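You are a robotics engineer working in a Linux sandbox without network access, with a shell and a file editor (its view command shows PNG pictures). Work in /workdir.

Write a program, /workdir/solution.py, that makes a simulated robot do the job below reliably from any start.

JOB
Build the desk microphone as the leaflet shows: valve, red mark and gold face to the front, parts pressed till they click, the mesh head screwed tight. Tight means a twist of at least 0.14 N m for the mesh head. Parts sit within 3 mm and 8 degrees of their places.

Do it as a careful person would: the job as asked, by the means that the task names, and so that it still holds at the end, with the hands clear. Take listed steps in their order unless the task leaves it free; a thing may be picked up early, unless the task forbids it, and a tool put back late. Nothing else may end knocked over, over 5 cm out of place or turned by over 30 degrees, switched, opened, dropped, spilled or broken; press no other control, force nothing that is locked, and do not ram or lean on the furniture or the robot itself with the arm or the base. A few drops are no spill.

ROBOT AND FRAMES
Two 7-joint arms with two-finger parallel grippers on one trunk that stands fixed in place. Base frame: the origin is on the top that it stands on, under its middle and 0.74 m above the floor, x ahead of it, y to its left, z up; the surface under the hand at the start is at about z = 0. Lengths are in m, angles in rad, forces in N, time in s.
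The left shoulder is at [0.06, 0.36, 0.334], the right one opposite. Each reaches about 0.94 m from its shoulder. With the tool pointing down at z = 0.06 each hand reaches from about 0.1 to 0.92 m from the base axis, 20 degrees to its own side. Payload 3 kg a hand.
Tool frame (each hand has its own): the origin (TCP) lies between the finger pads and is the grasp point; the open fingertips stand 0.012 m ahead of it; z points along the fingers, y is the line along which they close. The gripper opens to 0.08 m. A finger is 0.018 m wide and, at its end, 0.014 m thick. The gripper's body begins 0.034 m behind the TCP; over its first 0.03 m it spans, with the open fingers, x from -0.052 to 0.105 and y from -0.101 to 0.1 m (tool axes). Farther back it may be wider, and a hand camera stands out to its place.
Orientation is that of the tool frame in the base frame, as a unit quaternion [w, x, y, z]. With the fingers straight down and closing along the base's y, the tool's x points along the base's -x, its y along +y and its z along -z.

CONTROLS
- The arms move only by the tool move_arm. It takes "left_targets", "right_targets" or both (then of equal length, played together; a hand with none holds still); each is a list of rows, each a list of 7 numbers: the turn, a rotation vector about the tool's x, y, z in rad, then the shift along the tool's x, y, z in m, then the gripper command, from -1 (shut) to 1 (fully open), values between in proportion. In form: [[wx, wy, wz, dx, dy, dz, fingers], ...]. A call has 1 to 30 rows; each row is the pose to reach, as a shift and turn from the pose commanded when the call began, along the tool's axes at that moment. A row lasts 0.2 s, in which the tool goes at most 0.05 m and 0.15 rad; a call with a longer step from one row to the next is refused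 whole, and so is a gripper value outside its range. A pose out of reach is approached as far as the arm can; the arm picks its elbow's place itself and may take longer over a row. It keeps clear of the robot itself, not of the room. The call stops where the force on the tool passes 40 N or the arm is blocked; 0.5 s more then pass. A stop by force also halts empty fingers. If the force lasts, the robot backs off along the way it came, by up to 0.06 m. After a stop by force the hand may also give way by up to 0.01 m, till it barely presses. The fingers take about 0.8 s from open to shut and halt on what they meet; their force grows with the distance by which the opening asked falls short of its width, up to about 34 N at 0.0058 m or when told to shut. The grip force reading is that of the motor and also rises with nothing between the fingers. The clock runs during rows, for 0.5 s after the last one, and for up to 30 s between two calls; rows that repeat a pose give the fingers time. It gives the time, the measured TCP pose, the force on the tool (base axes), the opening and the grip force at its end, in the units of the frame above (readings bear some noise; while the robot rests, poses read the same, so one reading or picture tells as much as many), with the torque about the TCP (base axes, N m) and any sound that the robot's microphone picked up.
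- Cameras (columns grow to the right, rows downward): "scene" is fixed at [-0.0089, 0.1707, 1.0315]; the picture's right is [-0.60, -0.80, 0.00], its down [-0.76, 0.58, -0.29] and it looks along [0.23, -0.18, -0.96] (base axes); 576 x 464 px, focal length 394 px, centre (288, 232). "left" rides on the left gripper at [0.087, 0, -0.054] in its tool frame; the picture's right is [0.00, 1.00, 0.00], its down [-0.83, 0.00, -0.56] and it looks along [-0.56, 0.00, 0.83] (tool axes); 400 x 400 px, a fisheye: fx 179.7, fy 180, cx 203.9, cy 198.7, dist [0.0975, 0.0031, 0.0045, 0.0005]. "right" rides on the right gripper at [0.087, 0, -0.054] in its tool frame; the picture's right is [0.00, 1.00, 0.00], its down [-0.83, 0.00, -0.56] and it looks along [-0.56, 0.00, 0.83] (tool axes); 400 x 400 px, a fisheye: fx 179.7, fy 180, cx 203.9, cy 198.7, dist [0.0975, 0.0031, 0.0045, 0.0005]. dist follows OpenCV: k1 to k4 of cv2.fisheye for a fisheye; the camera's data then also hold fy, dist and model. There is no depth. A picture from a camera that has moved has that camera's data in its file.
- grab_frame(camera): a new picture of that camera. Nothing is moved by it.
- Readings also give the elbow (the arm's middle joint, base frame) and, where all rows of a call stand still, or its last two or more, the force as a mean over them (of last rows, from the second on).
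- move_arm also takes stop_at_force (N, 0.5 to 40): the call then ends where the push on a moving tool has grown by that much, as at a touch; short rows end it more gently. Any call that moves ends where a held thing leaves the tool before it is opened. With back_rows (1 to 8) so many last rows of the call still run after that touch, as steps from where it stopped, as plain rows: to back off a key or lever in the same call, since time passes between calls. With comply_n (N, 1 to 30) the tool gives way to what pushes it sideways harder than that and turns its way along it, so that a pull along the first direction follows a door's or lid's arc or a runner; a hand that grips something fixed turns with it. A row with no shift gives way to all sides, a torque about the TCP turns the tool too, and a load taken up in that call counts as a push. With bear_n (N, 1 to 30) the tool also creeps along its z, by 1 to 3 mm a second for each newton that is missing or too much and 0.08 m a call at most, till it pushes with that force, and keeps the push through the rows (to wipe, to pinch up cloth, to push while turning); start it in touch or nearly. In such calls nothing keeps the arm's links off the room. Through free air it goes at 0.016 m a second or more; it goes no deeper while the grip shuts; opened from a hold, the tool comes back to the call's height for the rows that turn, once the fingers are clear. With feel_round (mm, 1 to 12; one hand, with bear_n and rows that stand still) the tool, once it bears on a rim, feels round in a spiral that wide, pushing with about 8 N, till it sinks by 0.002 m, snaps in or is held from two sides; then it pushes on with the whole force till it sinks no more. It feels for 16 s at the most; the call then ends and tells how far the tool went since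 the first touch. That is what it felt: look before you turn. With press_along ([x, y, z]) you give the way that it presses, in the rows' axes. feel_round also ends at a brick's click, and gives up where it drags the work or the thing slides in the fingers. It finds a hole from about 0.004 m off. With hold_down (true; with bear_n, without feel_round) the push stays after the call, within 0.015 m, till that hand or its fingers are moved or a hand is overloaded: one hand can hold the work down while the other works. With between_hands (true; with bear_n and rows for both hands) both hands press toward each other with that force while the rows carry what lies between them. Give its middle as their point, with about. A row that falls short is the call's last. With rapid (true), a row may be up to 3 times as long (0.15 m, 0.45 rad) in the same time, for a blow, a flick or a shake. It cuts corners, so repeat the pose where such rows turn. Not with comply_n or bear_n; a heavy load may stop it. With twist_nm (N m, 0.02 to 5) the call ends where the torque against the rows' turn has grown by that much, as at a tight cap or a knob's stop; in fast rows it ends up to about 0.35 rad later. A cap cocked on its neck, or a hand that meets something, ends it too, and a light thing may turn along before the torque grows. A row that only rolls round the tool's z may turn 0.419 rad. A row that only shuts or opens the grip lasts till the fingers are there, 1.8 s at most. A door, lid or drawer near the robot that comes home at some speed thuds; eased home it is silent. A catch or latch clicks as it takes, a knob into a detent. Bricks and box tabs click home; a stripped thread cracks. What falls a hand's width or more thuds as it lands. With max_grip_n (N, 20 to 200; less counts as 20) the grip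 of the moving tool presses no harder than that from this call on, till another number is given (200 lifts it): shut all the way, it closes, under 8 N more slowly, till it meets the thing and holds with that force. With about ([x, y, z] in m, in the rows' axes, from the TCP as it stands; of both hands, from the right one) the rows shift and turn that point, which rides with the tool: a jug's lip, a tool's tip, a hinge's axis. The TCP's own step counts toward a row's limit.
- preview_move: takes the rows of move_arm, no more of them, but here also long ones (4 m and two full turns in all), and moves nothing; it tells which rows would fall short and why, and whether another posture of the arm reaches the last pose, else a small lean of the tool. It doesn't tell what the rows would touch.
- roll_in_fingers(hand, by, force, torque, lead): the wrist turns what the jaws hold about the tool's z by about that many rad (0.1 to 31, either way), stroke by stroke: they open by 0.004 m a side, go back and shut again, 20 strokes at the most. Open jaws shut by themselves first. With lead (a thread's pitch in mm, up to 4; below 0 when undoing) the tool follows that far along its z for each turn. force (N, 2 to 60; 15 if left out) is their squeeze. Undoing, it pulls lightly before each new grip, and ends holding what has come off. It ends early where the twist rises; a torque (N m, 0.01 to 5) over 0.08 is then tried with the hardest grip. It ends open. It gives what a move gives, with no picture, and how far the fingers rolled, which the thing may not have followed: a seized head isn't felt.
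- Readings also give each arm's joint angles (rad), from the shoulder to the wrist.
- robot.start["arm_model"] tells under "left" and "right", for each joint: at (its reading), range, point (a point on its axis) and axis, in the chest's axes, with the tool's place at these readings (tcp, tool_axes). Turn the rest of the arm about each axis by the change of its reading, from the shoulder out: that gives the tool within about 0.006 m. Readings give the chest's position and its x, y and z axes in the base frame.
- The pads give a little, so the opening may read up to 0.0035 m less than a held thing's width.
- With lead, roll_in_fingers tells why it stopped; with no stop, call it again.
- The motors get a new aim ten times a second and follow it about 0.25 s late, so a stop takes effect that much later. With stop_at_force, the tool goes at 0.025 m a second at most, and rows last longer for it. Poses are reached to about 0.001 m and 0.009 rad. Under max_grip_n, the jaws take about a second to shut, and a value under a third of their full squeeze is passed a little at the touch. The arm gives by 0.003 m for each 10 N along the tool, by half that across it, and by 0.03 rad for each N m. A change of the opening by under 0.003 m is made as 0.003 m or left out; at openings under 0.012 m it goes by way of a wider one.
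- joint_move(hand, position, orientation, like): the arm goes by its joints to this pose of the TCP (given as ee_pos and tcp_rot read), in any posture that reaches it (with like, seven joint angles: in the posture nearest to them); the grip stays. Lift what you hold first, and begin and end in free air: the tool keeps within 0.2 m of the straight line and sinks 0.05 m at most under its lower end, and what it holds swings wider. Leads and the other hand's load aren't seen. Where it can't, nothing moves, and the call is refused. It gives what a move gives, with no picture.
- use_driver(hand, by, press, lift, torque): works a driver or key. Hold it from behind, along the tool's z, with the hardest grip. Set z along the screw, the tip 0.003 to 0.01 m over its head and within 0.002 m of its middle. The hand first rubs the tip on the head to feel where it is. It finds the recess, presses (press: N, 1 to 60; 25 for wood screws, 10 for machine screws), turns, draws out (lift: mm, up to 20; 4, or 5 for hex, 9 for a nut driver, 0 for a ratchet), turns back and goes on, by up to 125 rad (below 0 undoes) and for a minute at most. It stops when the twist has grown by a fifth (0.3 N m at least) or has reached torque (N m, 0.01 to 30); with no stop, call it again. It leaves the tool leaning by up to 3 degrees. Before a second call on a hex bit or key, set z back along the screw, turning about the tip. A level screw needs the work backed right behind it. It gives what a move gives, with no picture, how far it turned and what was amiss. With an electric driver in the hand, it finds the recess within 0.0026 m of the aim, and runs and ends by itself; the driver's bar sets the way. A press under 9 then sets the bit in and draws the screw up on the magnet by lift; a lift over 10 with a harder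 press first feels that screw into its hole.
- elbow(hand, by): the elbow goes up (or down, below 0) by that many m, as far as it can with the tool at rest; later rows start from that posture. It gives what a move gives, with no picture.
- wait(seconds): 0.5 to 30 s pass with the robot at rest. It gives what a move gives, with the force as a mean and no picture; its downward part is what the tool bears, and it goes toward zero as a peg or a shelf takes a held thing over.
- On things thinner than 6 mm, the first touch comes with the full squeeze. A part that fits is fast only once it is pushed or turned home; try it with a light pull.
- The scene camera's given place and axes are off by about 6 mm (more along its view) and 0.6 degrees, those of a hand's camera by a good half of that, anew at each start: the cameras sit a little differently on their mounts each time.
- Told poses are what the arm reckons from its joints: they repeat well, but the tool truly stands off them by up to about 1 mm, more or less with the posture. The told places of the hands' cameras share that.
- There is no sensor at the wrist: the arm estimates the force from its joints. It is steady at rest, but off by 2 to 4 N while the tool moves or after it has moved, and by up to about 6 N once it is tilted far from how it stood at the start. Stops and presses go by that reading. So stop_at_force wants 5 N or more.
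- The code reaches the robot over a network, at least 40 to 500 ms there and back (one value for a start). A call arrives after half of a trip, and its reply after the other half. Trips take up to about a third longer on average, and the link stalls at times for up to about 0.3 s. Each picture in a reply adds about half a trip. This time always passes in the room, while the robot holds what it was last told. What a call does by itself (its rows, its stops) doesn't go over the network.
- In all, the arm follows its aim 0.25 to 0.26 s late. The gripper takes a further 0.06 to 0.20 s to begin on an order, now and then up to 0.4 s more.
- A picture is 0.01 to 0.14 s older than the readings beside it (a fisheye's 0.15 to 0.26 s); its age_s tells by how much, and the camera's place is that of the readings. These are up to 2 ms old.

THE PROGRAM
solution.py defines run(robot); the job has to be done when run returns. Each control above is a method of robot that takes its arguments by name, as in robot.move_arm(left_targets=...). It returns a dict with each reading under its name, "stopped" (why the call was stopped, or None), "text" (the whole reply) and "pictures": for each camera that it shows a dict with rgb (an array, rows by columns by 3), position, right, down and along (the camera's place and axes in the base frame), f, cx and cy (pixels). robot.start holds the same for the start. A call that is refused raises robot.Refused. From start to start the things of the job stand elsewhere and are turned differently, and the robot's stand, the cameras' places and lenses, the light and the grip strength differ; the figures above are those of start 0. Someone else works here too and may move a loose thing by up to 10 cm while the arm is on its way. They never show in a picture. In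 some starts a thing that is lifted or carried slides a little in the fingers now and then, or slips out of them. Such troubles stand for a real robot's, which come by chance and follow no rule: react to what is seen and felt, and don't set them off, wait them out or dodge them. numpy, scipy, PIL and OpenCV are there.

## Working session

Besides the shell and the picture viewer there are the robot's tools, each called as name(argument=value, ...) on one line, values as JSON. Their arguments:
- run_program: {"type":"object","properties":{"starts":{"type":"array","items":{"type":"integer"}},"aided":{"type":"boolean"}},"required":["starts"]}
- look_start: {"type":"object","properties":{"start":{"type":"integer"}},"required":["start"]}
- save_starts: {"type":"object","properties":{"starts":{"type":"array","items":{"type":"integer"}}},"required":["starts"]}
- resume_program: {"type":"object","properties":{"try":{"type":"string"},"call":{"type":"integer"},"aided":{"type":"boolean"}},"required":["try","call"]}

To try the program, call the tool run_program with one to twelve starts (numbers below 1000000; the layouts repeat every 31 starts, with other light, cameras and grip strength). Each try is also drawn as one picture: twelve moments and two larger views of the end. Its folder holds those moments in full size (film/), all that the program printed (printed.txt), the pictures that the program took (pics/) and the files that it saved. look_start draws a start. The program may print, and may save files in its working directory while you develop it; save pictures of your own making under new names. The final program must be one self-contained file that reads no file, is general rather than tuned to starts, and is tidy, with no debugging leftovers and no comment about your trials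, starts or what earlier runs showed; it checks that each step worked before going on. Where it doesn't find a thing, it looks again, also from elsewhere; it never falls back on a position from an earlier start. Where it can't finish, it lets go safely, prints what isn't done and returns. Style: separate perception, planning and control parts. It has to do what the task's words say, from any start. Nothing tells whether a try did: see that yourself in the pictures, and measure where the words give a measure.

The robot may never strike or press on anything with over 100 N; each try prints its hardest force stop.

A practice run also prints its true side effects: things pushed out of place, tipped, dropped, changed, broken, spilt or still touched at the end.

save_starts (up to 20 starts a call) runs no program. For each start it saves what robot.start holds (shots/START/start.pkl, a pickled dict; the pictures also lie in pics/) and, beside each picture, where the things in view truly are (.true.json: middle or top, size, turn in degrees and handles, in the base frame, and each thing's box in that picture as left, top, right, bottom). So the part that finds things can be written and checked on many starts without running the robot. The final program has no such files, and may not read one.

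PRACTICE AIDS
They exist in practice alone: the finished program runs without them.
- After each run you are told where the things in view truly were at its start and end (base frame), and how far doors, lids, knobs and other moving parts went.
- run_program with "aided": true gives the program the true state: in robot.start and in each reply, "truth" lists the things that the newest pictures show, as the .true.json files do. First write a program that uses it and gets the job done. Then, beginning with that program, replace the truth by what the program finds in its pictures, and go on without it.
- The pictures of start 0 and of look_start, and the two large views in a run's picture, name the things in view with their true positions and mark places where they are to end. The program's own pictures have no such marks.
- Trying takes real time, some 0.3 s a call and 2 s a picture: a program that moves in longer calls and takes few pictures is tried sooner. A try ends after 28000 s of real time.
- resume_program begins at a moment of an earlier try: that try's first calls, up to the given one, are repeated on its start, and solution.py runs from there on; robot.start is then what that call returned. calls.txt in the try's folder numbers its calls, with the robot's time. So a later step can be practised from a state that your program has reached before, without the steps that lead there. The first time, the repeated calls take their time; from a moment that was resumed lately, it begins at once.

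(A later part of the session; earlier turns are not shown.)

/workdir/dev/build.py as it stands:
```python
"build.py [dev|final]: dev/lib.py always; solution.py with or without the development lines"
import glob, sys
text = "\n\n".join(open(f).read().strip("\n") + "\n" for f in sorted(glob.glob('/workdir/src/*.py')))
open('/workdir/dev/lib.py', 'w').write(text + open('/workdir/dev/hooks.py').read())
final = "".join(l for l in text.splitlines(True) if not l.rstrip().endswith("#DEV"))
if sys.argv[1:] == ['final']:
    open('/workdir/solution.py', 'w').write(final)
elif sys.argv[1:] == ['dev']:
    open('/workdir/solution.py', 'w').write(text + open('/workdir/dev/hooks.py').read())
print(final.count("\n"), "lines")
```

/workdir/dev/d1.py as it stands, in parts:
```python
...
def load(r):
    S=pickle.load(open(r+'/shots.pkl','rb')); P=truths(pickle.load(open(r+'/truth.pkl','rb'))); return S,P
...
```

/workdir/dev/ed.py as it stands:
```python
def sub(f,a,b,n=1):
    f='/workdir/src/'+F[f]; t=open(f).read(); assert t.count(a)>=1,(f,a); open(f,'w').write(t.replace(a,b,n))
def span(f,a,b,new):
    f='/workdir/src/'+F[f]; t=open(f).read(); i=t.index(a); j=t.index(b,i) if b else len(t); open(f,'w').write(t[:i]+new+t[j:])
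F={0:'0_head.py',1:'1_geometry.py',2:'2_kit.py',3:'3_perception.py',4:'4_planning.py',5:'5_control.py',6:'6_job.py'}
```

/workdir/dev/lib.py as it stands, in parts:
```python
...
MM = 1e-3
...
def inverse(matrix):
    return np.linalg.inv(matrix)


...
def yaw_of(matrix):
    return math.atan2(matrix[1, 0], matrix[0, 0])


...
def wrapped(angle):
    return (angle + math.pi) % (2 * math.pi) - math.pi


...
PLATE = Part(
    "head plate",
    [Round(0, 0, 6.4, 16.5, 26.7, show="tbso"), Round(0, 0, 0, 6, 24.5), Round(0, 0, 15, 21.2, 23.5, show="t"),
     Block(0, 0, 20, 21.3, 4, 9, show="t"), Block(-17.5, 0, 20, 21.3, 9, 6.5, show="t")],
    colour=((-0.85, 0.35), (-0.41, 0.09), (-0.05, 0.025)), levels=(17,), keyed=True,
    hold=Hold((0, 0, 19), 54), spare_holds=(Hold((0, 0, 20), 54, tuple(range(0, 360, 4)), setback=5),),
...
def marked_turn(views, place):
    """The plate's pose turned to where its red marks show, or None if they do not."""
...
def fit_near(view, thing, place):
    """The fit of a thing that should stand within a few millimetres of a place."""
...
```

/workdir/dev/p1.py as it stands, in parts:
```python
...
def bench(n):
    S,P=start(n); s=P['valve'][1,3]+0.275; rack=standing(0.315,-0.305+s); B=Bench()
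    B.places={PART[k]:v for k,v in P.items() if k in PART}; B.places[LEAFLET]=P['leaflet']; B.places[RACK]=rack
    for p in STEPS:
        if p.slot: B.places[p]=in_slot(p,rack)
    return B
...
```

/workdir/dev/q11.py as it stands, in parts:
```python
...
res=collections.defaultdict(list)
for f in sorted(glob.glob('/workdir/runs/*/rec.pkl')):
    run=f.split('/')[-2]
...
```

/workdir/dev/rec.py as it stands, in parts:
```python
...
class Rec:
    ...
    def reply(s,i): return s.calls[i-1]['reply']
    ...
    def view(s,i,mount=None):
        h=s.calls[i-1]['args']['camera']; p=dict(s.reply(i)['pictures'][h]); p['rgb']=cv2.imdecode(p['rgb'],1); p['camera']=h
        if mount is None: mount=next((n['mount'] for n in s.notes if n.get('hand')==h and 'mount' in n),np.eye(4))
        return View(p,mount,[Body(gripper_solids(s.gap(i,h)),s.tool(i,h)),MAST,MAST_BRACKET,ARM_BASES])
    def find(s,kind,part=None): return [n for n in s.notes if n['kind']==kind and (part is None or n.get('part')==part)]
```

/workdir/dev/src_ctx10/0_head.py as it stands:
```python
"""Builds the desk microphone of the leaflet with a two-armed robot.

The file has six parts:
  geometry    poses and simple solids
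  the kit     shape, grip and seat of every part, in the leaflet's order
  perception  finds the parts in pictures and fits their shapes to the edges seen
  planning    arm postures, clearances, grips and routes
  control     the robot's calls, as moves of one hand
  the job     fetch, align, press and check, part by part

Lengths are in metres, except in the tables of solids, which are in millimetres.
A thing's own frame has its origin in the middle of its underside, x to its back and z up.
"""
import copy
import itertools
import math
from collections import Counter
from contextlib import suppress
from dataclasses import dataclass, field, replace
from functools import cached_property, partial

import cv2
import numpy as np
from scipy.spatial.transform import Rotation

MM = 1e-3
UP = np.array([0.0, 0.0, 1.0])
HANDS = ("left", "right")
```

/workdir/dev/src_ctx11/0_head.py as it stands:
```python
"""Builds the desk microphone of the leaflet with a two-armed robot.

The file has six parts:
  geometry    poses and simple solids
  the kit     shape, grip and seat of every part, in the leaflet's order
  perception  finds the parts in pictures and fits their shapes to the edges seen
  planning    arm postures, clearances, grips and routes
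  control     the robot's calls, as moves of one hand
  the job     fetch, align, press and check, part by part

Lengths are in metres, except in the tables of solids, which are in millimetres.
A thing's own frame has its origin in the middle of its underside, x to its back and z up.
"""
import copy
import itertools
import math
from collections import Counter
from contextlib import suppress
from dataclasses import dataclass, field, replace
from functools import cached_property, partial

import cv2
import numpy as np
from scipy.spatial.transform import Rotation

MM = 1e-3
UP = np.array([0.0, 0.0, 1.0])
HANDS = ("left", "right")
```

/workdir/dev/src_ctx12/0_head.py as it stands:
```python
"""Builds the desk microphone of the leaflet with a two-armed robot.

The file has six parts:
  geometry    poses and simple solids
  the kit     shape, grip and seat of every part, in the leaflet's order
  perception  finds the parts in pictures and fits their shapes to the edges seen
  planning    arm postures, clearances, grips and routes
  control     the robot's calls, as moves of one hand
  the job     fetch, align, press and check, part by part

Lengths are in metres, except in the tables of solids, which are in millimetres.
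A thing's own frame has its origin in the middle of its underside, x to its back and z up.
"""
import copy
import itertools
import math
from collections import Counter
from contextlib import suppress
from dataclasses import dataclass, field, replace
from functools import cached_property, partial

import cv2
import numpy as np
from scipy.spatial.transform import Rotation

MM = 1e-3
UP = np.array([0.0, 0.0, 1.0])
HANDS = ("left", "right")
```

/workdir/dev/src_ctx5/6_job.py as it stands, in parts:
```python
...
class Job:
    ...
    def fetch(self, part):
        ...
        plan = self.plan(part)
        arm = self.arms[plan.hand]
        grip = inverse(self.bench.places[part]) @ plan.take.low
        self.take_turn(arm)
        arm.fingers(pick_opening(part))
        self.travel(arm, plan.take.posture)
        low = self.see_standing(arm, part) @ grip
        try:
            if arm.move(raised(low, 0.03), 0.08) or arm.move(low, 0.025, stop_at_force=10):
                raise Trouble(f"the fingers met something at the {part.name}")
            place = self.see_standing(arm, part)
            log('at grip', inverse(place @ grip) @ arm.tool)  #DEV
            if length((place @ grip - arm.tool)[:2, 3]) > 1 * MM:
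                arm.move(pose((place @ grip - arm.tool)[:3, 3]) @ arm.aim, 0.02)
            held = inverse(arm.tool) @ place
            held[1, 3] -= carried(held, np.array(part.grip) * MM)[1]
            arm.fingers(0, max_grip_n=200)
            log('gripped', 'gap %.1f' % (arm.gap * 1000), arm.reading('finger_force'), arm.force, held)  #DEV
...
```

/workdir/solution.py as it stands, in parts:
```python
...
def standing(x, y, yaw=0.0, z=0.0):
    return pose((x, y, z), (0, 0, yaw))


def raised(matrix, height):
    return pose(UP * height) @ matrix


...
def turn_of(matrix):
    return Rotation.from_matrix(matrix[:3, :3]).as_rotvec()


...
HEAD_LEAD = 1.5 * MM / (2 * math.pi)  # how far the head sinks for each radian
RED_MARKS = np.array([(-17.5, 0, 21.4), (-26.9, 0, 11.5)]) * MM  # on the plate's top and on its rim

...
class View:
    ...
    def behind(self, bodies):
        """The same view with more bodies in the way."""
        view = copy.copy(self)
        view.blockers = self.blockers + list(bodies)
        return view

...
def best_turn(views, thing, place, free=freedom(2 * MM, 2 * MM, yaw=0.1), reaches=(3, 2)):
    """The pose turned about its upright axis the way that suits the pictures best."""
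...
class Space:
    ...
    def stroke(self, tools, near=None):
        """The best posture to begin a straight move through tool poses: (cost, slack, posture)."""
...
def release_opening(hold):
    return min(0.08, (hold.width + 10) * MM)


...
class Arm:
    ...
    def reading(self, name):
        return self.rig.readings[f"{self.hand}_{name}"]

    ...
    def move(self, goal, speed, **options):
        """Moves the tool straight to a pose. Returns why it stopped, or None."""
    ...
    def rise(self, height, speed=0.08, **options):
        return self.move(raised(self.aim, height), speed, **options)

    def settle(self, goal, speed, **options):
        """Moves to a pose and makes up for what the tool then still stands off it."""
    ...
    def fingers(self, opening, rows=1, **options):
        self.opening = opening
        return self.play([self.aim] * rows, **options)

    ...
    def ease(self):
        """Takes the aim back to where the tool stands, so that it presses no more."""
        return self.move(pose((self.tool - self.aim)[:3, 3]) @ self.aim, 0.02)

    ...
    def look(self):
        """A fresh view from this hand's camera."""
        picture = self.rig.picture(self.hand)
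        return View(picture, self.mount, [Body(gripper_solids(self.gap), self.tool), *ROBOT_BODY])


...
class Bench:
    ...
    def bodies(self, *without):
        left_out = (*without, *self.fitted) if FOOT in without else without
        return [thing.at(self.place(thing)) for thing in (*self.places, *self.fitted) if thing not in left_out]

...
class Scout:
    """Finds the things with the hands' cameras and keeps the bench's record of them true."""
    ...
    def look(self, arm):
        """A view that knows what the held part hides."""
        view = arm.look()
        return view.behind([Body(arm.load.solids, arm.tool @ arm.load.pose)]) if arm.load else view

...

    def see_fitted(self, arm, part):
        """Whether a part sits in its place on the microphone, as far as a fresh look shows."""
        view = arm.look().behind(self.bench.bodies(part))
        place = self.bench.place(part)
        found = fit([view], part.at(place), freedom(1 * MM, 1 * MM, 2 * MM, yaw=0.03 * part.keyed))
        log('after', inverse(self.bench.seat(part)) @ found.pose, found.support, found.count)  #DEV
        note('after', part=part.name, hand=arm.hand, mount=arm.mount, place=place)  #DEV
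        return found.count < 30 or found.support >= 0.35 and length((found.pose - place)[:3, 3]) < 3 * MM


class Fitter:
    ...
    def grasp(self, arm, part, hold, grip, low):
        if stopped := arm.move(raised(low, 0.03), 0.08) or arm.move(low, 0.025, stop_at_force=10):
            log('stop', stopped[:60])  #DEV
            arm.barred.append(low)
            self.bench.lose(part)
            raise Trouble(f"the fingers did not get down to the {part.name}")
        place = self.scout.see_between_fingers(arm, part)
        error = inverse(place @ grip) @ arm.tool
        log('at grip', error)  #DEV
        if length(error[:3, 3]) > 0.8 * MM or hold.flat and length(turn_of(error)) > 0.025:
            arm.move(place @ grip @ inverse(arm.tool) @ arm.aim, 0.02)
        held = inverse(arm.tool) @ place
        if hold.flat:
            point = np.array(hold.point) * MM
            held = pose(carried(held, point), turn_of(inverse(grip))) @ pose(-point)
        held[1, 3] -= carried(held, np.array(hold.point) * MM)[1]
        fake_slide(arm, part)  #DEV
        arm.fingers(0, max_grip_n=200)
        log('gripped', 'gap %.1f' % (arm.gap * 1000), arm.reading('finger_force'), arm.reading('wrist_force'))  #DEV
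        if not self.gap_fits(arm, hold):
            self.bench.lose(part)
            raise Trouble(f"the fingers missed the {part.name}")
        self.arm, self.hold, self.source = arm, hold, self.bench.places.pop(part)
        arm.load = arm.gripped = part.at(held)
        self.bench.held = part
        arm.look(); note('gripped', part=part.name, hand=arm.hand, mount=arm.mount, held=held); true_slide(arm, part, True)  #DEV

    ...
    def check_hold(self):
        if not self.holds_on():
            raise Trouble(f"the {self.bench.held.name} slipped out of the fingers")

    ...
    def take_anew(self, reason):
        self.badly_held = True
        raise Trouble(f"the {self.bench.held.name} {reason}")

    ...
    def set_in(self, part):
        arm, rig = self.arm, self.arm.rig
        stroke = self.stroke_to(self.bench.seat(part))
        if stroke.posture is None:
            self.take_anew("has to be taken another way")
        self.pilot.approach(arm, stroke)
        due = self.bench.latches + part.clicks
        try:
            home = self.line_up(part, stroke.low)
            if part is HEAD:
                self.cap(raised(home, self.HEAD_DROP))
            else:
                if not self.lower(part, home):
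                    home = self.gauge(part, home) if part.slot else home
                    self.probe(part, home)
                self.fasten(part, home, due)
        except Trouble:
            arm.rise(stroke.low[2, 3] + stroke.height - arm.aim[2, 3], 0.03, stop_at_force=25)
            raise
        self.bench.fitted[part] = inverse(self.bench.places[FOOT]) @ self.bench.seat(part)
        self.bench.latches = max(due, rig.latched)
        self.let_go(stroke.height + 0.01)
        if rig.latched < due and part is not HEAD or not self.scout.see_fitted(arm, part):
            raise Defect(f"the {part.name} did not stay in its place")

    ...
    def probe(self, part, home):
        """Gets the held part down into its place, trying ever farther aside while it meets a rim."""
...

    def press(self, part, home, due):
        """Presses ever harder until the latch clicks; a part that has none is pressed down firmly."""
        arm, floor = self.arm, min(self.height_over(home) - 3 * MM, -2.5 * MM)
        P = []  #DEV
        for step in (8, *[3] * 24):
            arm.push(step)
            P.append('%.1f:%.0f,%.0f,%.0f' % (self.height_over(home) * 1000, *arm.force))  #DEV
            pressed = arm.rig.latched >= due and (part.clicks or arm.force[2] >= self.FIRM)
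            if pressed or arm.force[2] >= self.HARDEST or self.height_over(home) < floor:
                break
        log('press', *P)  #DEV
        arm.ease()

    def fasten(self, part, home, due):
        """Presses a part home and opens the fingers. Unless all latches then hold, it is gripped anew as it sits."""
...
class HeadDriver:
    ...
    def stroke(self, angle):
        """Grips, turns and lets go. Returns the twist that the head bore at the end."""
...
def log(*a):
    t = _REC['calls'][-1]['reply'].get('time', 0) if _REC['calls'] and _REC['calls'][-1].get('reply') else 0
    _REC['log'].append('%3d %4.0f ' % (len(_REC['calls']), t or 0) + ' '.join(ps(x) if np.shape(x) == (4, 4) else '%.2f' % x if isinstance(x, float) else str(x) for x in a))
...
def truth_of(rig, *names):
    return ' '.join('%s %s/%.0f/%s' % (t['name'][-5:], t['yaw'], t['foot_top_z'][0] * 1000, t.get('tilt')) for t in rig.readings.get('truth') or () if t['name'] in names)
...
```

```bash
cd /workdir; cat src/3_perception.py | sed -n 150,392p; grep -n "def release_opening" -B8 -A8 src/4_planning.py; grep -n "def plan_setting" -A25 src/4_planning.py
```

```text
            ((view.project(carried(place if shape is body else shape.pose, points), view.pose @ mount) - found)
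             * normals).sum(1) for view, shape, points, found, normals, _ in matches])

    for reach in reaches:
        (place, mount), matches = arranged(amounts), []
        for view, shape in [(view, body) for view in views] + list(marks):
            seen_as = view.pose @ inverse(view.pose @ mount) @ (place if shape is body else shape.pose)
            points, directions = view.outline(Body(shape.solids, seen_as))
            if len(points):
                outer = carried(seen_as, points)
                normals = view.normals(outer, directions @ seen_as[:3, :3].T)
                found, weights = view.nearest_edges(view.project(outer), normals, reach)
                matches.append((view, shape, points, found, normals, weights))
        if not matches:
            return Fit(body.pose, np.eye(4), 0.0, 0)
        errors, weights = misfit(amounts), np.concatenate([match[-1] for match in matches])
        slopes = np.column_stack([(misfit(amounts + step) - errors) / 0.01 for step in 0.01 * np.eye(len(amounts))])
        change = np.zeros_like(amounts)
        for _ in range(8):
            trust = weights / (1 + ((errors + slopes @ change) / (0.3 * reach)) ** 2)
            change = -np.linalg.solve(slopes.T @ (slopes * trust[:, None]) + np.eye(len(amounts)),
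                                      slopes.T @ (trust * errors) + amounts)
        amounts = amounts + change
    borne_out = (np.abs(misfit(amounts)) < 0.9) * np.minimum(2 * weights, 1)
    return Fit(*arranged(amounts), float(borne_out.sum() / (len(weights) + 5)), len(weights))


def fit_mount(views, foot, pads):
    """Fits the foot and the camera's mount together, to views from several sides and the finger pads in them."""
    free, loose = freedom(4 * MM, 4 * MM, yaw=0.03), freedom(4 * MM, 4 * MM, 4 * MM, 0.007, 0.007, 0.007)
    mount = np.eye(4)
    for solids, reaches, known in ((FOOT.solids[:1], (12, 8, 6, 4, 3), []), (FOOT.solids, (3, 2, 1.5, 1.5), []),
                                   (FOOT.solids, (4, 3, 2, 1.5, 1.5), pads)):
        marks = [(View(view.picture, view.mount @ mount), body) for view, body in zip(views, known)]
        found = fit([view.remounted(mount) for view in views], Body(solids, foot), free, loose, reaches, marks)
        foot, mount = found.pose, mount @ found.mount
    return replace(found, mount=mount)


def colour_map(views, thing):
    """Over the bench's grid, how much the views show of a thing's colour at its levels."""
    total, weights = np.zeros(BENCH_GRID.shape[:2]), np.ones(BENCH_GRID.shape[:2])
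    for view in views:
        likeness = view.likeness(thing.colour)
        for level in thing.levels:
            total += view.bench_weights * sample(likeness, view.project(BENCH_GRID + UP * level * MM))
            weights += view.bench_weights
    return total / weights


def plan_filter(thing, yaw):
    """A filter for colour maps: the mean over the thing's plan less that over a band around it."""
    plan = thing.solids[0]
    count = int((length(plan.extent) + length(plan.pose[:2, 3])) / GRID_STEP) + 5
    steps = np.arange(-count, count + 1) * GRID_STEP
    points = np.dstack(np.meshgrid(steps, steps, [plan.pose[2, 3]], indexing="ij"))
    distance = Body([plan], standing(0, 0, yaw)).distance(points)
    inside, band = distance < 1 * MM, (distance > 3 * MM) & (distance < 12 * MM)
    return inside / inside.sum() - band / band.sum()


def colour_peaks(views, thing, others, count):
    """The likeliest places of a standing thing by its colour, clear of the other bodies: (score, pose)."""
    picture, yaws = colour_map(views, thing), np.radians(thing.yaws)
    scores = np.array([cv2.filter2D(picture, -1, plan_filter(thing, yaw)) for yaw in yaws])
    best = scores.max(0)
    rows, columns = np.nonzero((best == cv2.dilate(best, np.ones((7, 7)))) & (best > 0.05))
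    peaks = sorted(((best[i, j], standing(*BENCH_GRID[i, j, :2], yaws[scores[:, i, j].argmax()]))
                    for i, j in zip(rows, columns)), key=lambda peak: -peak[0])
    return [(score, place) for score, place in peaks[:40] if has_room(thing, place, others)][:count]


def has_room(thing, place, others):
    """Whether a thing can be at a place, given the other bodies.

    A tube may stand over a small thing, and a fallen part may have pushed one away.
    """
    plan, middle = thing.solids[0], place[:3, 3] + UP * 8 * MM
    small = 0.6 * plan.radius if isinstance(thing, Fallen) else getattr(plan, "hole", 0)
    return all(body.distance(middle) > 0.5 * plan.extent[:2].min() for body in others
               if body.solids[0].extent[:2].max() > small)


def nearest_views(views, body, count=4):
    """The best views of a body, all from one camera: the two arms differ a little in where they think they are."""
    middle = np.mean(body.bounds(), 0)
    seeing = [view for view in views if view.sees(middle[None])[0]] or views
    seeing = sorted(seeing, key=lambda view: length(view.eye - middle))
    return [view for view in seeing if view.picture["camera"] == seeing[0].picture["camera"]][:count]


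def marked_turn(views, place):
    """The plate's pose turned to where its red marks show, or None if they do not."""
    yaws = np.radians(np.arange(0, 360, 2))
    marks = np.vstack([carried(place @ standing(0, 0, yaw), RED_MARKS) for yaw in yaws])
    total, seen = np.zeros(len(marks)), np.zeros(len(marks))
    for view in views:
        visible = view.sees(marks, [PLATE.at(place)])
        redness = sample(view.colours, view.project(marks)[None])[0] @ (0, 1, -2)
        total, seen = total + visible * np.maximum(redness, 0), seen + visible
    redness = (total / np.maximum(seen, 1)).reshape(len(yaws), -1).sum(1)
    log('   redness', float(redness.max()))  #DEV
    if redness.max() < 0.8:
        return None
    peak = yaws[np.convolve(np.tile(redness, 3), np.ones(9), "same")[len(yaws):-len(yaws)].argmax()]
    offsets = wrapped(yaws - peak)
    weights = np.maximum(redness - 0.4 * redness.max(), 0) * (np.abs(offsets) < 0.4)
    return place @ standing(0, 0, peak + weights @ offsets / (weights.sum() + 1e-9))


def steadied(place, before):
    """The plate's pose with its earlier turn, unless that has clearly changed: shallow views tell it badly."""
    yaw = turn_of(inverse(place) @ before)[2]
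    return place @ standing(0, 0, yaw) if abs(yaw) < 0.11 else place


def best_turn(views, thing, place, free=freedom(2 * MM, 2 * MM, yaw=0.1), reaches=(3, 2)):
    """The pose turned about its upright axis the way that suits the pictures best."""
    if thing is PLATE:
        return place if (turned := marked_turn(views, place)) is None else turned
    fits = [fit(views, thing.at(place @ standing(0, 0, yaw)), free, reaches=reaches)
            for yaw in np.radians(np.arange(0, 360, thing.turn_step))]
    return max(fits, key=lambda found: found.support).pose


def settled(views, thing, place):
    """The fit of a thing that stands roughly at a place, turned any way."""
    views, free = nearest_views(views, thing.at(place)), freedom(5 * MM, 5 * MM, yaw=0.05 * thing.keyed)
    if isinstance(thing, Fallen) and thing.keyed:
        place = best_turn(views, thing, place, freedom(5 * MM, 5 * MM, yaw=0.15), reaches=(8, 6, 4, 3, 2))
        starts = [place @ standing(shift * MM, 0, yaw) for shift in range(-8, 9, 4) for yaw in (0, math.pi)]
        place = max((fit(views, thing.at(start), free) for start in starts), key=lambda found: found.support).pose
    else:
        unturned = Body(thing.solids[:2] if thing is FRAME else thing.solids, place)
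        place = best_turn(views, thing, fit(views, unturned, free, reaches=(8, 6, 4, 3)).pose)
    found = fit(views, thing.at(place), free, reaches=(3, 2, 1.5))
    if thing is PLATE and marked_turn(views, found.pose) is None:
        found.support /= 2
    return replace(found, close=count_close(views, place))


def count_close(views, place):
    sights = [view.eye - place[:3, 3] for view in views]
    return sum(length(sight) < 0.33 and unit(sight)[2] < 0.94 for sight in sights)


def fit_near(view, thing, place):
    """The fit of a thing that should stand within a few millimetres of a place."""
    found = fit([view], thing.at(place), freedom(2 * MM, 2 * MM, yaw=0.03 * thing.keyed))
    if found.support >= 0.6:
        return found
    wider = fit([view], thing.at(place), freedom(4 * MM, 4 * MM, yaw=0.05 * thing.keyed), reaches=(8, 6, 4, 3, 2, 1.5))
    return wider if wider.support > max(found.support + 0.1, 0.5) else found


def fit_held(view, load, tool, slide=np.eye(4), free=(1 * MM, 0.3 * MM, 0.7 * MM, 0.002, 0.008, 0.002)):
    """The fit of a held body, in the tool's frame."""
    body = Body([solid.moved(load.pose) for solid in load.solids], tool @ slide)
    found = fit([view], body, freedom(*free, axes=tool))
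    return replace(found, pose=inverse(tool) @ found.pose @ load.pose)


def fit_slid(view, load, tool):
    """The fit of a held body that may have slid down the pads and swung between them."""
    slides = [pose(turn=(0, swing, 0)) @ pose(-drop * load.pose[:3, 2])
              for drop in np.arange(0, 28, 3) * MM for swing in np.radians([0, 6, -6, 12, -12, 19, -19, 26, -26])]
    return max((fit_held(view, load, tool, slide, (1 * MM, 0.3 * MM, 1.5 * MM, 0.002, 0.04, 0.002))
                for slide in slides), key=lambda found: found.support)


def in_slot(part, rack):
    return rack @ pose(np.array(part.slot) * MM)


def filled_rack(place):
    """The rack with the parts in it that show its place best."""
    parts = [solid.moved(in_slot(part, np.eye(4))) for part in (BOARD, CAPSULE, SCREEN) for solid in part.solids]
    return Body(RACK.solids + parts, place)


def search_rack(views):
    """Finds the rack by the green board in it. Returns the best fit, or None."""
    racks = [filled_rack(standing(*(place[:2, 3] - np.array(BOARD.slot[:2]) * MM)))
             for _, place in colour_peaks(views, BOARD, ROBOT_BODY, 4)]
    fits = [fit(nearest_views(views, rack), rack, freedom(8 * MM, 8 * MM, yaw=0.003), reaches=(8, 6, 4, 3, 2))
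            for rack in racks]
    return max(fits, key=lambda found: found.support, default=None)


def fit_along_rack(view, body):
    """The fit of the rack or a part in it to a view of its front or back."""
    fits = [fit([view], Body(body.solids, body.pose @ pose((0, shift * MM, 0))),
                freedom(1 * MM, 3 * MM, axes=body.pose), reaches=(3, 2, 1.5, 1.5)) for shift in range(-9, 10, 3)]
    return max(fits, key=lambda found: found.support)


def fit_racked(view, part, place):
    """The fit of a part in its slot. Unless it shows well as it should stand, it may lean any way."""
    free = freedom(1.5 * MM, (0.4 if part.hold.flat else 1.5) * MM, pitch=0.005 + 0.6 * part.lean, axes=place)
    found = fit([view], part.at(place @ pose(turn=(0, part.lean, 0))), free, reaches=(5, 4, 3, 2, 1.5, 1.5))
    if found.support >= 0.4:
        return found
    free = freedom(1 * MM, 1 * MM, roll=0.03, pitch=0.03, axes=place)
    return max((fit([view], part.at(place @ pose(turn=(roll, pitch, 0))), free, reaches=(8, 6, 4, 3, 2, 1.5))
                for roll, pitch in itertools.product(np.linspace(-0.12, 0.12, 5), repeat=2)),
               key=lambda found: found.support)


def fit_dropped_back(views, part, rack):
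    """The fit of a part that has dropped back into its slot, or else stands on edge there, rolled either way."""
    slot, middle = in_slot(part, rack) @ pose(turn=(0, part.lean, 0)), pose(UP * part.levels[0] * MM)
    views = nearest_views(views, part.at(slot @ middle))
    found = fit(views, part.at(slot), freedom(1.5 * MM, 1.5 * MM, roll=0.02, pitch=0.02), reaches=(6, 4, 3, 2, 1.5))
    found.colour = 0.4
    if found.support < 0.7:
        free = freedom(2 * MM, 4 * MM, 3 * MM, 0.08, 0.02, 0.03)
        for shift, roll in itertools.product(np.arange(-24, 25, 8) * MM, np.linspace(-1.2, 1.2, 13)):
            start = slot @ middle @ pose((0, shift, 0), (roll, 0, 0)) @ inverse(middle)
            for floor in (slot[2, 3], 2 * RACK.solids[0].half[2]):
                body = part.at(raised(start, floor - part.at(start).bounds()[0][2]))
                rolled = replace(fit(views, body, free, reaches=(6, 4, 3, 2, 1.5)), colour=0.1)
                found = max(found, rolled, key=lambda option: option.merit)
    return replace(found, close=count_close(views, slot @ middle))


def search(views, things, others, rack=None):
    """Looks for things anywhere on the bench, clear of the other bodies. Returns a fit for each one seen.

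    Some things look alike, so the best matches have the first choice of places.
    """
    options, chosen = [], {}
    for thing in things:
        if thing.slot:
            options.append((thing, fit_dropped_back(views, thing, rack)))
        else:
            peaks = colour_peaks(views, thing, others, 5)
            options += [(thing, replace(settled(views, thing, place), colour=score))
                        for score, place in peaks if score > 0.45 * peaks[0][0]]
    for thing, found in sorted(options, key=lambda option: -option[1].merit):
        rivals = [rival.at(its.pose) for rival, its in chosen.items()]
        if all(rival.itself is not thing.itself for rival in chosen) and has_room(thing, found.pose, rivals):
            chosen[thing] = found
    return chosen
335-    cost: float = math.inf
336-    slack: float = -math.inf
337-
338-
339-def pick_opening(hold):
340-    return min(0.08, (hold.width + 16) * MM)
341-
342-
343:def release_opening(hold):
344-    return min(0.08, (hold.width + 10) * MM)
345-
346-
347-def grip_pose(hold, heading, pitch):
348-    """The tool in the part's frame. A leaning finger is drawn back, so that its tip stays where it was."""
349-    dip = max(12 * math.cos(pitch) + 9 * abs(math.sin(pitch)) - 12, 0)
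350-    back = pose(np.array([-6 * math.sin(pitch) - hold.setback, 0, dip]) * MM)
351-    return pose(np.array(hold.point) * MM, (0, 0, math.radians(heading))) @ back @ tool_pose((0, 0, 0), 0, pitch)
412:def plan_setting(part, held, target, space, near):
413-    """The best way down to target for a part that sits in the tool's frame at held."""
414-    yaws = [0] if part.keyed else np.radians(ANY_SIDE)
415-    return cheapest(best_stroke(space, target @ standing(0, 0, yaw) @ inverse(held), part.entry * MM + HOVER,
416-                                near, least=-0.005) for yaw in yaws)
417-
418-
419-def probe_offsets(part):
420-    """Where to try a part that meets a rim: along the camera's heading, where it is least sure, and across."""
421-    step = 0.8 if part is BOARD else 1.1
422-    offsets = [(along * step, across * 1.3) for across, count in ((0, 4.2), (1, 2.5), (-1, 2.5), (2, 0), (-2, 0))
423-               for along in range(-int(count / step), int(count / step) + 1)]
424-    return np.array(sorted(offsets, key=lambda offset: math.hypot(offset[0] / 2, offset[1]))) * MM
425-
426-
427-def parking_spots(obstacles, count):
428-    """The places on the bench that have the most room around them."""
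429-    points = np.column_stack([PARKING_SPOTS, np.full(len(PARKING_SPOTS), 0.01)])
430-    room = np.min([body.distance(points) for body in [*obstacles, MAST, ARM_GUARDS]], 0)
431-    spots = []
432-    for index in np.argsort(-room):
433-        if room[index] > 0.05 and all(length(points[index, :2] - spot) > 0.05 for spot in spots):
434-            spots.append(points[index, :2])
435-    return spots[:count]
436-
437-
```

```bash
cd /workdir/dev; grep -n "^HOVER" ../src/*.py; grep -n "def plan_transfer" -A50 ../src/4_planning.py | grep -n -i "height\|HOVER"; cat > q12.py <<'EOF'
from rec import *
import glob
rows=[]; ims=[]
for f in sorted(glob.glob('/workdir/runs/*/rec.pkl')):
    run=f.split('/')[-2]
    if int(run[:3])<58: continue
    R=Rec(run); A=R.find('after','head plate')
    if not A: continue
    n=A[-1]; i=n['call']; ts=[t for t in R.reply(i).get('truth') or [] if t['name']=='head plate']
    if not ts: continue
    v=R.view(i,n['mount']); found=fit_near(v,PLATE,n['place'])
    T=marked_turn([v],found.pose)
    tool=R.tool(i,n['hand']); rel=inverse(n['place'])@tool
    e=np.nan if T is None else math.degrees(wrapped(yaw_of(T)-math.radians(ts[0]['yaw']+90)))
    rows.append(e); print(run[-3:],'%.1f s%.2f h%.0f y%.0f p%.0f'%(e,found.support,rel[2,3]*1000,math.degrees(yaw_of(rel)),-math.degrees(math.asin(tool[2,0]))),end=' | ')
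r=np.array(rows); print('\n',len(r),np.isnan(r).sum(),np.nanmean(r).round(2),np.nanstd(r).round(2),np.nanmax(np.abs(r)))
EOF
python q12.py
```

```text
../src/4_planning.py:325:HOVER = 0.025           # how far a carried part stays above what takes it
9:387-        rise = max(0.05, LOOK_HEIGHT - (source @ grips[0])[2, 3])
14:392-            sets = [best_stroke(target_space, target @ grip, part.entry * MM + HOVER) for grip in grips]
37:415-    return cheapest(best_stroke(space, target @ standing(0, 0, yaw) @ inverse(held), part.entry * MM + HOVER,
107 1.2 s0.76 h53 y60 p11 | 108 3.1 s0.66 h55 y60 p20 | 109 0.1 s0.82 h51 y12 p-0 | 110 0.2 s0.59 h55 y-179 p-55 | 112 0.6 s0.86 h54 y14 p10 | 113 -0.4 s0.85 h56 y1 p-10 | 106 1.2 s0.89 h59 y104 p-0 | 109 0.7 s0.86 h61 y14 p-0 | 110 -0.2 s0.55 h61 y-163 p-10 | 111 1.0 s0.75 h64 y45 p30 | 112 0.4 s0.89 h62 y13 p10 | 114 -1.5 s0.81 h60 y-16 p-0 | 115 1.7 s0.87 h62 y75 p10 | 110 0.4 s0.51 h61 y-165 p-10 | 119 1.2 s0.79 h63 y45 p10 | 120 1.9 s0.85 h61 y75 p10 | 121 -0.1 s0.73 h63 y44 p20 | 123 0.7 s0.85 h60 y135 p-0 | 128 -0.3 s0.89 h62 y151 p-10 | 118 2.6 s0.76 h64 y45 p25 | 122 2.3 s0.81 h63 y90 p25 | 133 0.8 s0.85 h62 y120 p-10 | 135 0.6 s0.64 h62 y60 p20 | 136 2.1 s0.88 h60 y46 p0 | 116 -0.2 s0.83 h61 y164 p-10 | 117 1.6 s0.88 h59 y90 p-0 | 122 2.0 s0.73 h63 y90 p25 | 124 -0.2 s0.84 h60 y30 p0 | 125 1.4 s0.89 h60 y31 p-0 | 126 0.4 s0.79 h62 y165 p11 | 127 2.4 s0.87 h61 y59 p10 | 129 0.3 s0.86 h61 y151 p-10 | 130 0.4 s0.80 h63 y30 p20 | 132 4.2 s0.73 h64 y90 p25 | 137 3.3 s0.73 h60 y101 p-0 | 138 2.4 s0.83 h60 y43 p-0 | 139 0.4 s0.85 h62 y165 p-20 | 140 0.6 s0.87 h60 y17 p0 | 141 -0.4 s0.74 h62 y-165 p-10 | 142 0.7 s0.68 h63 y75 p25 | 143 -0.3 s0.78 h62 y12 p9 | 144 -0.1 s0.88 h61 y-0 p-10 | 145 -1.3 s0.80 h60 y-15 p-0 | 146 1.8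 s0.74 h61 y75 p10 | 147 0.3 s0.52 h61 y165 p-10 | 148 2.4 s0.87 h62 y120 p-10 | 149 0.0 s0.83 h62 y150 p-10 | 150 2.2 s0.90 h61 y60 p10 | 151 2.3 s0.84 h61 y75 p11 | 152 1.5 s0.86 h63 y45 p20 | 153 -0.4 s0.63 h63 y90 p20 | 154 0.4 s0.86 h60 y135 p-0 | 155 0.5 s0.85 h59 y30 p-1 | 156 2.0 s0.83 h60 y30 p-0 | 157 0.8 s0.87 h61 y30 p-10 | 158 3.8 s0.74 h61 y60 p11 | 152 1.1 s0.74 h62 y38 p20 | 
 57 0 0.99 1.19 4.208119738315348
```

```bash
cd /workdir/dev; cat > q13.py <<'EOF'
from rec import *
import glob, lib
D=[]
for f in sorted(glob.glob('/workdir/runs/*/rec.pkl')):
    run=f.split('/')[-2]
    if int(run[:3])<58: continue
    R=Rec(run); A=R.find('after','head plate'); G=R.find('gripped','head plate')
    if not A or not G: continue
    S=[n for n in R.find('standing','head plate') if n['call']<G[-1]['call']][-2:]
    for kind,n in zip(('over','close','after'),S+[A[-1]]):
        i=n['call']; ts=[t for t in R.reply(i).get('truth') or [] if t['name']=='head plate']
        if not ts or len(S)<2: continue
        v=R.view(i,n['mount']); found=fit_near(v,PLATE,n['place'])
        D.append((kind,v,found.pose,math.radians(ts[0]['yaw']+90)))
lib.log=lambda *a:None
for top,rim in [((-17.5,0,21.4),(-26.9,0,11.5)),((-17.5,0,21.9),(-26.9,0,11.5)),((-17.5,0,20.9),(-26.9,0,11.5)),((-17.5,0,20.4),(-26.9,0,11.5)),((-17.5,0,22.4),(-26.9,0,11.5)),((-17.5,0,21.4),(-26.9,0,12.5)),((-17.5,0,21.4),(-26.9,0,10.5)),((-18.5,0,21.4),(-26.9,0,11.5)),((-16.5,0,21.4),(-26.9,0,11.5)),((-17.5,0,21.4),(-27.5,0,11.5)),((-17.5,0,21.4),(-26.3,0,11.5))]:
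    lib.RED_MARKS=np.array([top,rim])*MM; out=[]
    for k in ('over','close','after'):
        e=np.array([np.nan if (T:=lib.marked_turn([v],P)) is None else math.degrees(wrapped(yaw_of(T)-y)) for kind,v,P,y in D if kind==k])
        out.append('%s n%d nan%d %.2f±%.2f max %.1f'%(k,len(e),np.isnan(e).sum(),np.nanmean(e),np.nanstd(e),np.nanmax(np.abs(e))))
    print(top,rim,' | '.join(out))
EOF
python q13.py; grep -n "^LOOK_HEIGHT" ../src/*.py; sed -n 372,416p ../src/4_planning.py
```

```text
(-17.5, 0, 21.4) (-26.9, 0, 11.5) over n57 nan0 0.55±0.69 max 2.4 | close n57 nan27 0.81±1.03 max 3.3 | after n57 nan0 0.99±1.19 max 4.2
(-17.5, 0, 21.9) (-26.9, 0, 11.5) over n57 nan0 -0.13±0.65 max 2.5 | close n57 nan27 0.11±0.75 max 2.1 | after n57 nan0 -0.12±0.91 max 3.3
(-17.5, 0, 20.9) (-26.9, 0, 11.5) over n57 nan51 -0.07±0.52 max 1.1 | close n57 nan44 -0.12±0.53 max 0.9 | after n57 nan45 -0.25±0.64 max 1.4
(-17.5, 0, 20.4) (-26.9, 0, 11.5) over n57 nan51 -0.07±0.52 max 1.1 | close n57 nan44 -0.12±0.53 max 0.9 | after n57 nan45 -0.25±0.64 max 1.4
(-17.5, 0, 22.4) (-26.9, 0, 11.5) over n57 nan0 -0.82±1.03 max 4.3 | close n57 nan27 -0.62±1.07 max 3.0 | after n57 nan0 -1.25±1.55 max 6.1
(-17.5, 0, 21.4) (-26.9, 0, 12.5) over n57 nan0 0.52±0.70 max 2.4 | close n57 nan27 0.75±1.04 max 3.3 | after n57 nan0 0.94±1.19 max 4.1
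(-17.5, 0, 21.4) (-26.9, 0, 10.5) over n57 nan0 0.59±0.68 max 2.4 | close n57 nan27 0.87±1.05 max 3.3 | after n57 nan0 1.05±1.19 max 4.3
(-18.5, 0, 21.4) (-26.9, 0, 11.5) over n57 nan0 0.62±0.70 max 2.5 | close n57 nan27 0.79±1.09 max 3.2 | after n57 nan0 1.05±1.19 max 4.1
(-16.5, 0, 21.4) (-26.9, 0, 11.5) over n57 nan0 0.51±0.70 max 2.4 | close n57 nan27 0.77±1.02 max 3.7 | after n57 nan0 0.92±1.22 max 4.3
(-17.5, 0, 21.4) (-27.5, 0, 11.5) over n57 nan0 0.54±0.69 max 2.4 | close n57 nan27 0.71±1.17 max 3.3 | after n57 nan0 0.98±1.23 max 4.1
(-17.5, 0, 21.4) (-26.3, 0, 11.5) over n57 nan0 0.61±0.71 max 2.4 | close n57 nan27 1.11±1.23 max 4.2 | after n57 nan0 1.11±1.22 max 4.3
../src/4_planning.py:324:LOOK_HEIGHT = 0.105     # at this height the fingers pass over every loose part
    hand: str = None
    hold: Hold = None
    take: Stroke = None
    target: np.ndarray = None
    cost: float = math.inf


def plan_transfer(part, hold, source, targets, spaces):
    """The best way to take a part at source and set it at one of the targets, given two spaces for each hand."""
    best = Transfer()
    for pitch, (source_space, target_space) in itertools.product(PITCHES, spaces):
        shallow = pitch > 0 and not hold.flat  # the camera then tells distances badly
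        if (lean_cost := (9 if shallow else 3) * pitch ** 2) >= best.cost:
            continue
        grips = [grip_pose(hold, heading, pitch) for heading in hold.headings]
        rise = max(0.05, LOOK_HEIGHT - (source @ grips[0])[2, 3])
        takes = [best_stroke(source_space, source @ grip, rise) for grip in grips]
        for target in targets:
            if cheapest(takes).cost + lean_cost >= best.cost:
                break
            sets = [best_stroke(target_space, target @ grip, part.entry * MM + HOVER) for grip in grips]
            for take, set_down in zip(takes, sets) if part.keyed else itertools.product(takes, sets):
                if (cost := take.cost + set_down.cost + lean_cost) < best.cost:
                    cost += 0.08 * np.abs(take.posture - set_down.posture).sum()
                    best = cheapest([best, Transfer(source_space.hand, hold, take, target, cost)])
    return best


def righted(thing, spots, share):
    """Poses in which a fallen part stands on a spot, a quarter turn nearer to upright.

    The turn stops short by a share of the angle at which the part would tip back.
    """
    low, high = thing.at(np.eye(4)).bounds()
    short = share * math.atan2(high[2] - low[2], high[0] - low[0])
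    turned = pose(turn=(0, short - math.pi / 2, 0)) @ pose(-UP * high[2] / 2)
    tipped = raised(turned, -thing.at(turned).bounds()[0][2])
    return [standing(*spot, yaw) @ tipped for spot in spots for yaw in np.radians(np.arange(0, 360, 30))]


def plan_setting(part, held, target, space, near):
    """The best way down to target for a part that sits in the tool's frame at held."""
    yaws = [0] if part.keyed else np.radians(ANY_SIDE)
    return cheapest(best_stroke(space, target @ standing(0, 0, yaw) @ inverse(held), part.entry * MM + HOVER,
                                near, least=-0.005) for yaw in yaws)
```

```bash
cd /workdir; rm -rf dev/src_ctx13; cp -r src dev/src_ctx13; cd dev; cat > e.py <<'EOF'
from ed import *
sub(2,"(-17.5, 0, 21.4), (-26.9","(-17.5, 0, 21.8), (-26.9")
sub(6,'''    def see_fitted(self, arm, part):''','''    def see_turn(self, arm, place):
        """How far the plate that rests at about a place is turned from the front, by a fresh look at its mark."""
        view = arm.look().behind(self.bench.bodies())
        turned = best_turn([view], PLATE, fit_near(view, PLATE, place).pose)
        return turn_of(inverse(self.bench.seat(PLATE)) @ turned)[2]

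    def see_fitted(self, arm, part):''')
sub(6,'''                    self.probe(part, home)
                self.fasten(part, home, due)
''','''                    self.probe(part, home)
                if part is PLATE and rig.latched < due:
                    self.turn_to_front(stroke.height + 0.01)
                self.fasten(part, home, due)
''')
sub(6,'''    def press(self, part, home, due):''','''    def turn_to_front(self, height):
        """Lets the plate rest on the sleeve for a look from above, since it may have turned in the fingers unseen."""
        arm = self.arm
        arm.ease()
        resting, place = arm.tool, arm.tool @ arm.load.pose
        arm.fingers(release_opening(self.hold), rows=3)
        arm.rise(height)
        astray = self.scout.see_turn(arm, place)
        log('astray %.1f' % math.degrees(astray), truth_of(arm.rig, 'head plate', 'microphone foot'))  #DEV
        arm.settle(resting, 0.025, stop_at_force=10)
        arm.fingers(0)
        log('regripped', inverse(resting) @ arm.tool, 'gap %.1f' % (arm.gap * 1000), arm.reading('wrist_force'))  #DEV
        self.check_hold()
        if abs(astray) > 0.3:
            self.take_anew("has turned in the fingers")
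        if abs(astray) > 0.035:
            arm.move(place @ standing(0, 0, -astray) @ inverse(place) @ arm.aim, 0.01)
            log('turned', inverse(resting) @ arm.tool, arm.reading('wrist_force'))  #DEV

    def press(self, part, home, due):''')
EOF
python e.py; cd ..; python dev/resume.py 'fit the head plate' 2 076_start152 076_start158 076_start147 076_start153 076_start149 && cat >> solution.py <<'EOF'
_see_seat = Scout.see_seat
def _turned(self, arm, part, view):
    seat = _see_seat(self, arm, part, view)
    return seat @ standing(0, 0, math.radians(-7 if seat[1, 3] < -0.04 else 8)) if part is PLATE else seat
Scout.see_seat = _turned
EOF
```

```text
076_start152 call 292 time 368.3 ['292 368.3 s wait']
076_start158 call 288 time 454.4 ['288 454.4 s wait']
076_start147 call 324 time 394.6 ['324 394.6 s wait']
076_start153 call 285 time 428.8 ['285 428.8 s wait']
076_start149 call 342 time 449.6 ['342 449.6 s wait']
```

resume_program(try="076_start152", call=292, aided=true)

```text
start 152: the program ran to its end; ended at 504 s after 116 calls; force stops 0; side effects: none; picture: runs/078_start152/film.png
truly, at the start (base frame, m): microphone foot middle [0.24, -0.055, 0.025], turned -85.0 degrees; damper ring middle [0.115, 0.057, 0.005], turned -121.0 degrees; green amplifier board middle [0.32, -0.21, 0.036], turned -90.0 degrees; body sleeve middle [0.098, 0.149, 0.035], turned -73.0 degrees; transformer can middle [0.377, 0.035, 0.016], turned -111.0 degrees; microphone frame middle [0.242, -0.192, 0.041], turned -104.0 degrees; glass valve middle [0.315, -0.275, 0.038], turned -90.0 degrees; head plate middle [0.193, -0.316, 0.011], turned -121.0 degrees; gold capsule middle [0.315, -0.33, 0.037], turned -90.0 degrees; mesh head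 middle [0.237, 0.164, 0.032], turned -93.0 degrees; cream knob middle [0.336, 0.134, 0.009], turned -80.0 degrees; cream knob middle [0.307, 0.203, 0.009], turned -71.0 degrees; pop screen middle [0.315, -0.405, 0.091], turned -90.0 degrees; microphone leaflet middle [0.545, -0.019, 0.133], turned -84.0 degrees
truly, at the end (base frame, m): microphone foot middle [0.24, -0.055, 0.025], turned -85.0 degrees; damper ring middle [0.253, -0.053, 0.033], turned -55.0 degrees; body sleeve middle [0.253, -0.054, 0.091], turned -128.0 degrees; transformer can middle [0.273, 0.003, 0.045], turned -135.0 degrees; microphone frame middle [0.252, -0.053, 0.079], turned -85.0 degrees; head plate middle [0.252, -0.053, 0.131], turned -86.0 degrees; gold capsule middle [0.252, -0.053, 0.158], turned -85.0 degrees; mesh head middle [0.237, 0.164, 0.032], turned -93.0 degrees; cream knob middle [0.336, 0.134, 0.009], turned -80.0 degrees; cream knob middle [0.307, 0.203, 0.009], turned -71.0 degrees; pop screen middle [0.315, -0.405, 0.091], turned -90.0 degrees
Trying again: the head plate slipped out of the fingers.
The microphone is built.
```

resume_program(try="076_start158", call=288, aided=true)

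```text
start 158: the program ran to its end; ended at 591 s after 93 calls; force stops 0; side effects: none; picture: runs/079_start158/film.png
truly, at the start (base frame, m): microphone foot middle [0.307, -0.051, 0.025], turned -70.0 degrees; damper ring middle [0.222, 0.109, 0.005], turned -87.0 degrees; green amplifier board middle [0.32, -0.21, 0.036], turned -90.0 degrees; body sleeve middle [0.307, 0.308, 0.035], turned -79.0 degrees; transformer can middle [0.355, 0.108, 0.016], turned -69.0 degrees; microphone frame middle [0.106, -0.142, 0.041], turned -89.0 degrees; glass valve middle [0.315, -0.275, 0.038], turned -90.0 degrees; head plate middle [0.15, -0.241, 0.011], turned -99.0 degrees; gold capsule middle [0.315, -0.33, 0.037], turned -90.0 degrees; mesh head middle [0.135, 0.064, 0.032], turned -103.0 degrees; cream knob middle [0.249, 0.172, 0.009], turned -57.0 degrees; cream knob middle [0.295, 0.227, 0.009], turned -84.0 degrees; pop screen middle [0.315, -0.405, 0.091], turned -90.0 degrees; microphone leaflet middle [0.593, -0.114, 0.133], turned -88.0 degrees
truly, at the end (base frame, m): microphone foot middle [0.307, -0.05, 0.025], turned -70.0 degrees; damper ring middle [0.318, -0.046, 0.033], turned -112.0 degrees; body sleeve middle [0.318, -0.045, 0.091], turned -73.0 degrees; transformer can middle [0.324, 0.014, 0.045], turned -78.0 degrees; microphone frame middle [0.319, -0.046, 0.079], turned -69.0 degrees; head plate middle [0.318, -0.045, 0.131], turned -71.0 degrees; gold capsule middle [0.318, -0.045, 0.158], turned -70.0 degrees; mesh head middle [0.135, 0.064, 0.032], turned -103.0 degrees; cream knob middle [0.249, 0.172, 0.009], turned -57.0 degrees; cream knob middle [0.295, 0.227, 0.009], turned -84.0 degrees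; pop screen middle [0.315, -0.405, 0.091], turned -90.0 degrees
The microphone is built.
```

```bash
cd /workdir; for r in $(ls runs | tail -2); do echo == $r; dev/L $r 200 | grep -E "touch|astray|regrip|turned|press|after|heard|TROUBLE|GAVE|Error"; done
```

```text
== 078_start152
 17 393 TROUBLE the head plate slipped out of the fingers
 52 435 touch 1.4 [0.6, 1.1, 2.4] [0.066 -0.578]
 57 0 astray -5.3 foot -85.0/0/0 plate -91.0/121/0
 60 444 regripped [-0.1 -0.1 0.] [0.1 0. 0.1] gap 53.2 [1.6, 1.0, 1.7]
 61 446 turned [0.2 -0.1 -0.2] [-1.8 -0. -5.2] [1.3, 0.9, 1.4]
 67 450 ~ move_arm heard: snap
 67 450 press 1.3:0,3,8 1.3:1,5,12 1.2:-1,6,16 1.2:-1,3,16 1.2:-1,4,19 -0.0:0,7,20
 72 0 after [-0.4 -0.2 -0.8] [0. 0. 0.4] 0.72 95
101 488 touch 1.4 [0.2, -0.4, 2.0] [0.531 -0.292]
109 495 ~ move_arm heard: snap
109 495 press 1.3:0,0,6 1.5:-1,1,10 1.5:-1,-1,11 1.4:1,3,14 1.4:0,2,14 1.4:-1,0,16 1.3:0,1,18 0.3:-1,6,20
114 0 after [0. 0.1 -1.] [0. 0. 0.2] 0.69 47
== 079_start158
 29 502 touch 1.2 [-1.1, 0.0, 3.1] [0.078 -0.356]
 34 0 astray -5.4 foot -70.0/0/0 plate -77.0/121/0
 36 512 regripped [-0. -0.1 0.1] [0. -0. 0.] gap 52.5 [-1.4, 0.1, 2.7]
 37 514 turned [-0. -0.4 0.1] [-1. 0.1 -5.4] [-1.3, 0.7, 2.9]
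 47 525 ~ move_arm heard: snap
 47 525 press 1.0:-2,2,8 1.0:-3,3,10 1.0:-4,4,12 0.9:-2,5,14 0.9:-2,3,16 0.9:-2,3,16 0.9:-2,3,18 0.8:-3,4,21 0.7:-1,2,21 -0.1:-1,4,22
 52 0 after [-0.8 0.1 -0.8] [0. 0. 1.] 0.77 86
 83 576 touch 1.2 [-1.6, 0.7, 3.1] [0.304 -0.618]
 86 579 ~ move_arm heard: snap
 86 579 press 0.9:-5,6,19 0.9:-5,6,20 -0.0:3,-9,-0
 87 580 ~ move_arm heard: pop
 88 582 ~ move_arm heard: snap
 91 0 after [-0.2 -0.3 -1.1] [0. 0. 0.1] 0.81 54
```

```bash
cd /workdir; python dev/build.py final; awk 'length>120' solution.py; grep -n -E "log\(|note\(|fake_|DEV|truth|_REC|open\(" solution.py; python -m pyflakes solution.py 2>&1 | head; python - <<'EOF'
import ast,collections,re
src=open('/workdir/solution.py').read(); t=ast.parse(src)
words=collections.Counter(re.findall(r'[A-Za-z_]\w*',src))
names=set()
for n in ast.walk(t):
    if isinstance(n,(ast.FunctionDef,ast.ClassDef)): names.add(n.name)
    elif isinstance(n,(ast.Import,ast.ImportFrom)): names|={(a.asname or a.name).split('.')[0] for a in n.names}
    elif isinstance(n,ast.Name) and isinstance(n.ctx,ast.Store): names.add(n.id)
    elif isinstance(n,ast.Attribute) and isinstance(n.ctx,ast.Store): names.add(n.attr)
print('once:',[n for n in names if words[n]<2])
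for f in ast.walk(t):
    if isinstance(f,ast.FunctionDef):
        st={n.id for n in ast.walk(f) if isinstance(n,ast.Name) and isinstance(n.ctx,ast.Store)}|{a.arg for a in f.args.args}
        ld={n.id for n in ast.walk(f) if isinstance(n,ast.Name) and isinstance(n.ctx,ast.Load)}
        if un:=st-ld-{'_','self'}: print(f.name,un)
EOF
cat src/0_head.py; grep -n "#" solution.py | grep -v "^[0-9]*:# ===" | cut -c1-150 | grep -i -E "start|trial|run |earlier|try " 
```

```text
2451 lines
510:        red, green, blue = cv2.split(np.log(cv2.GaussianBlur(self.rgb, (0, 0), 0.8) + 0.03))
python3.13: No module named pyflakes
once: ['run']
grasp {'stopped'}
"""Builds the desk microphone of the leaflet with a two-armed robot.

The file has six parts:
  geometry    poses and simple solids
  the kit     shape, grip and seat of every part, in the leaflet's order
  perception  finds the parts in pictures and fits their shapes to the edges seen
  planning    arm postures, clearances, grips and routes
  control     the robot's calls, as moves of one hand
  the job     fetch, align, press and check, part by part

Lengths are in metres, except in the tables of solids, which are in millimetres.
A thing's own frame has its origin in the middle of its underside, x to its back and z up.
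"""
import copy
import itertools
import math
from collections import Counter
from contextlib import suppress
from dataclasses import dataclass, field, replace
from functools import cached_property, partial

import cv2
import numpy as np
from scipy.spatial.transform import Rotation

MM = 1e-3
UP = np.array([0.0, 0.0, 1.0])
HANDS = ("left", "right")
2272:    FREE_RUN, LONGEST_RUN = 18.2, 30  # the head turns freely for at least and at most so long (rad)
```

```bash
cd /workdir/dev; cat > e.py <<'EOF'
from ed import *
sub(6,'''        if stopped := arm.move(raised(low, 0.03), 0.08) or arm.move(low, 0.025, stop_at_force=10):
            log('stop', stopped[:60])  #DEV
''','''        if arm.move(raised(low, 0.03), 0.08) or arm.move(low, 0.025, stop_at_force=10):
''')
EOF
python e.py; cd ..; python dev/build.py final; python -c "import solution"; rm -rf __pycache__; cp solution.py dev/final_a.py
```

```text
2451 lines
```

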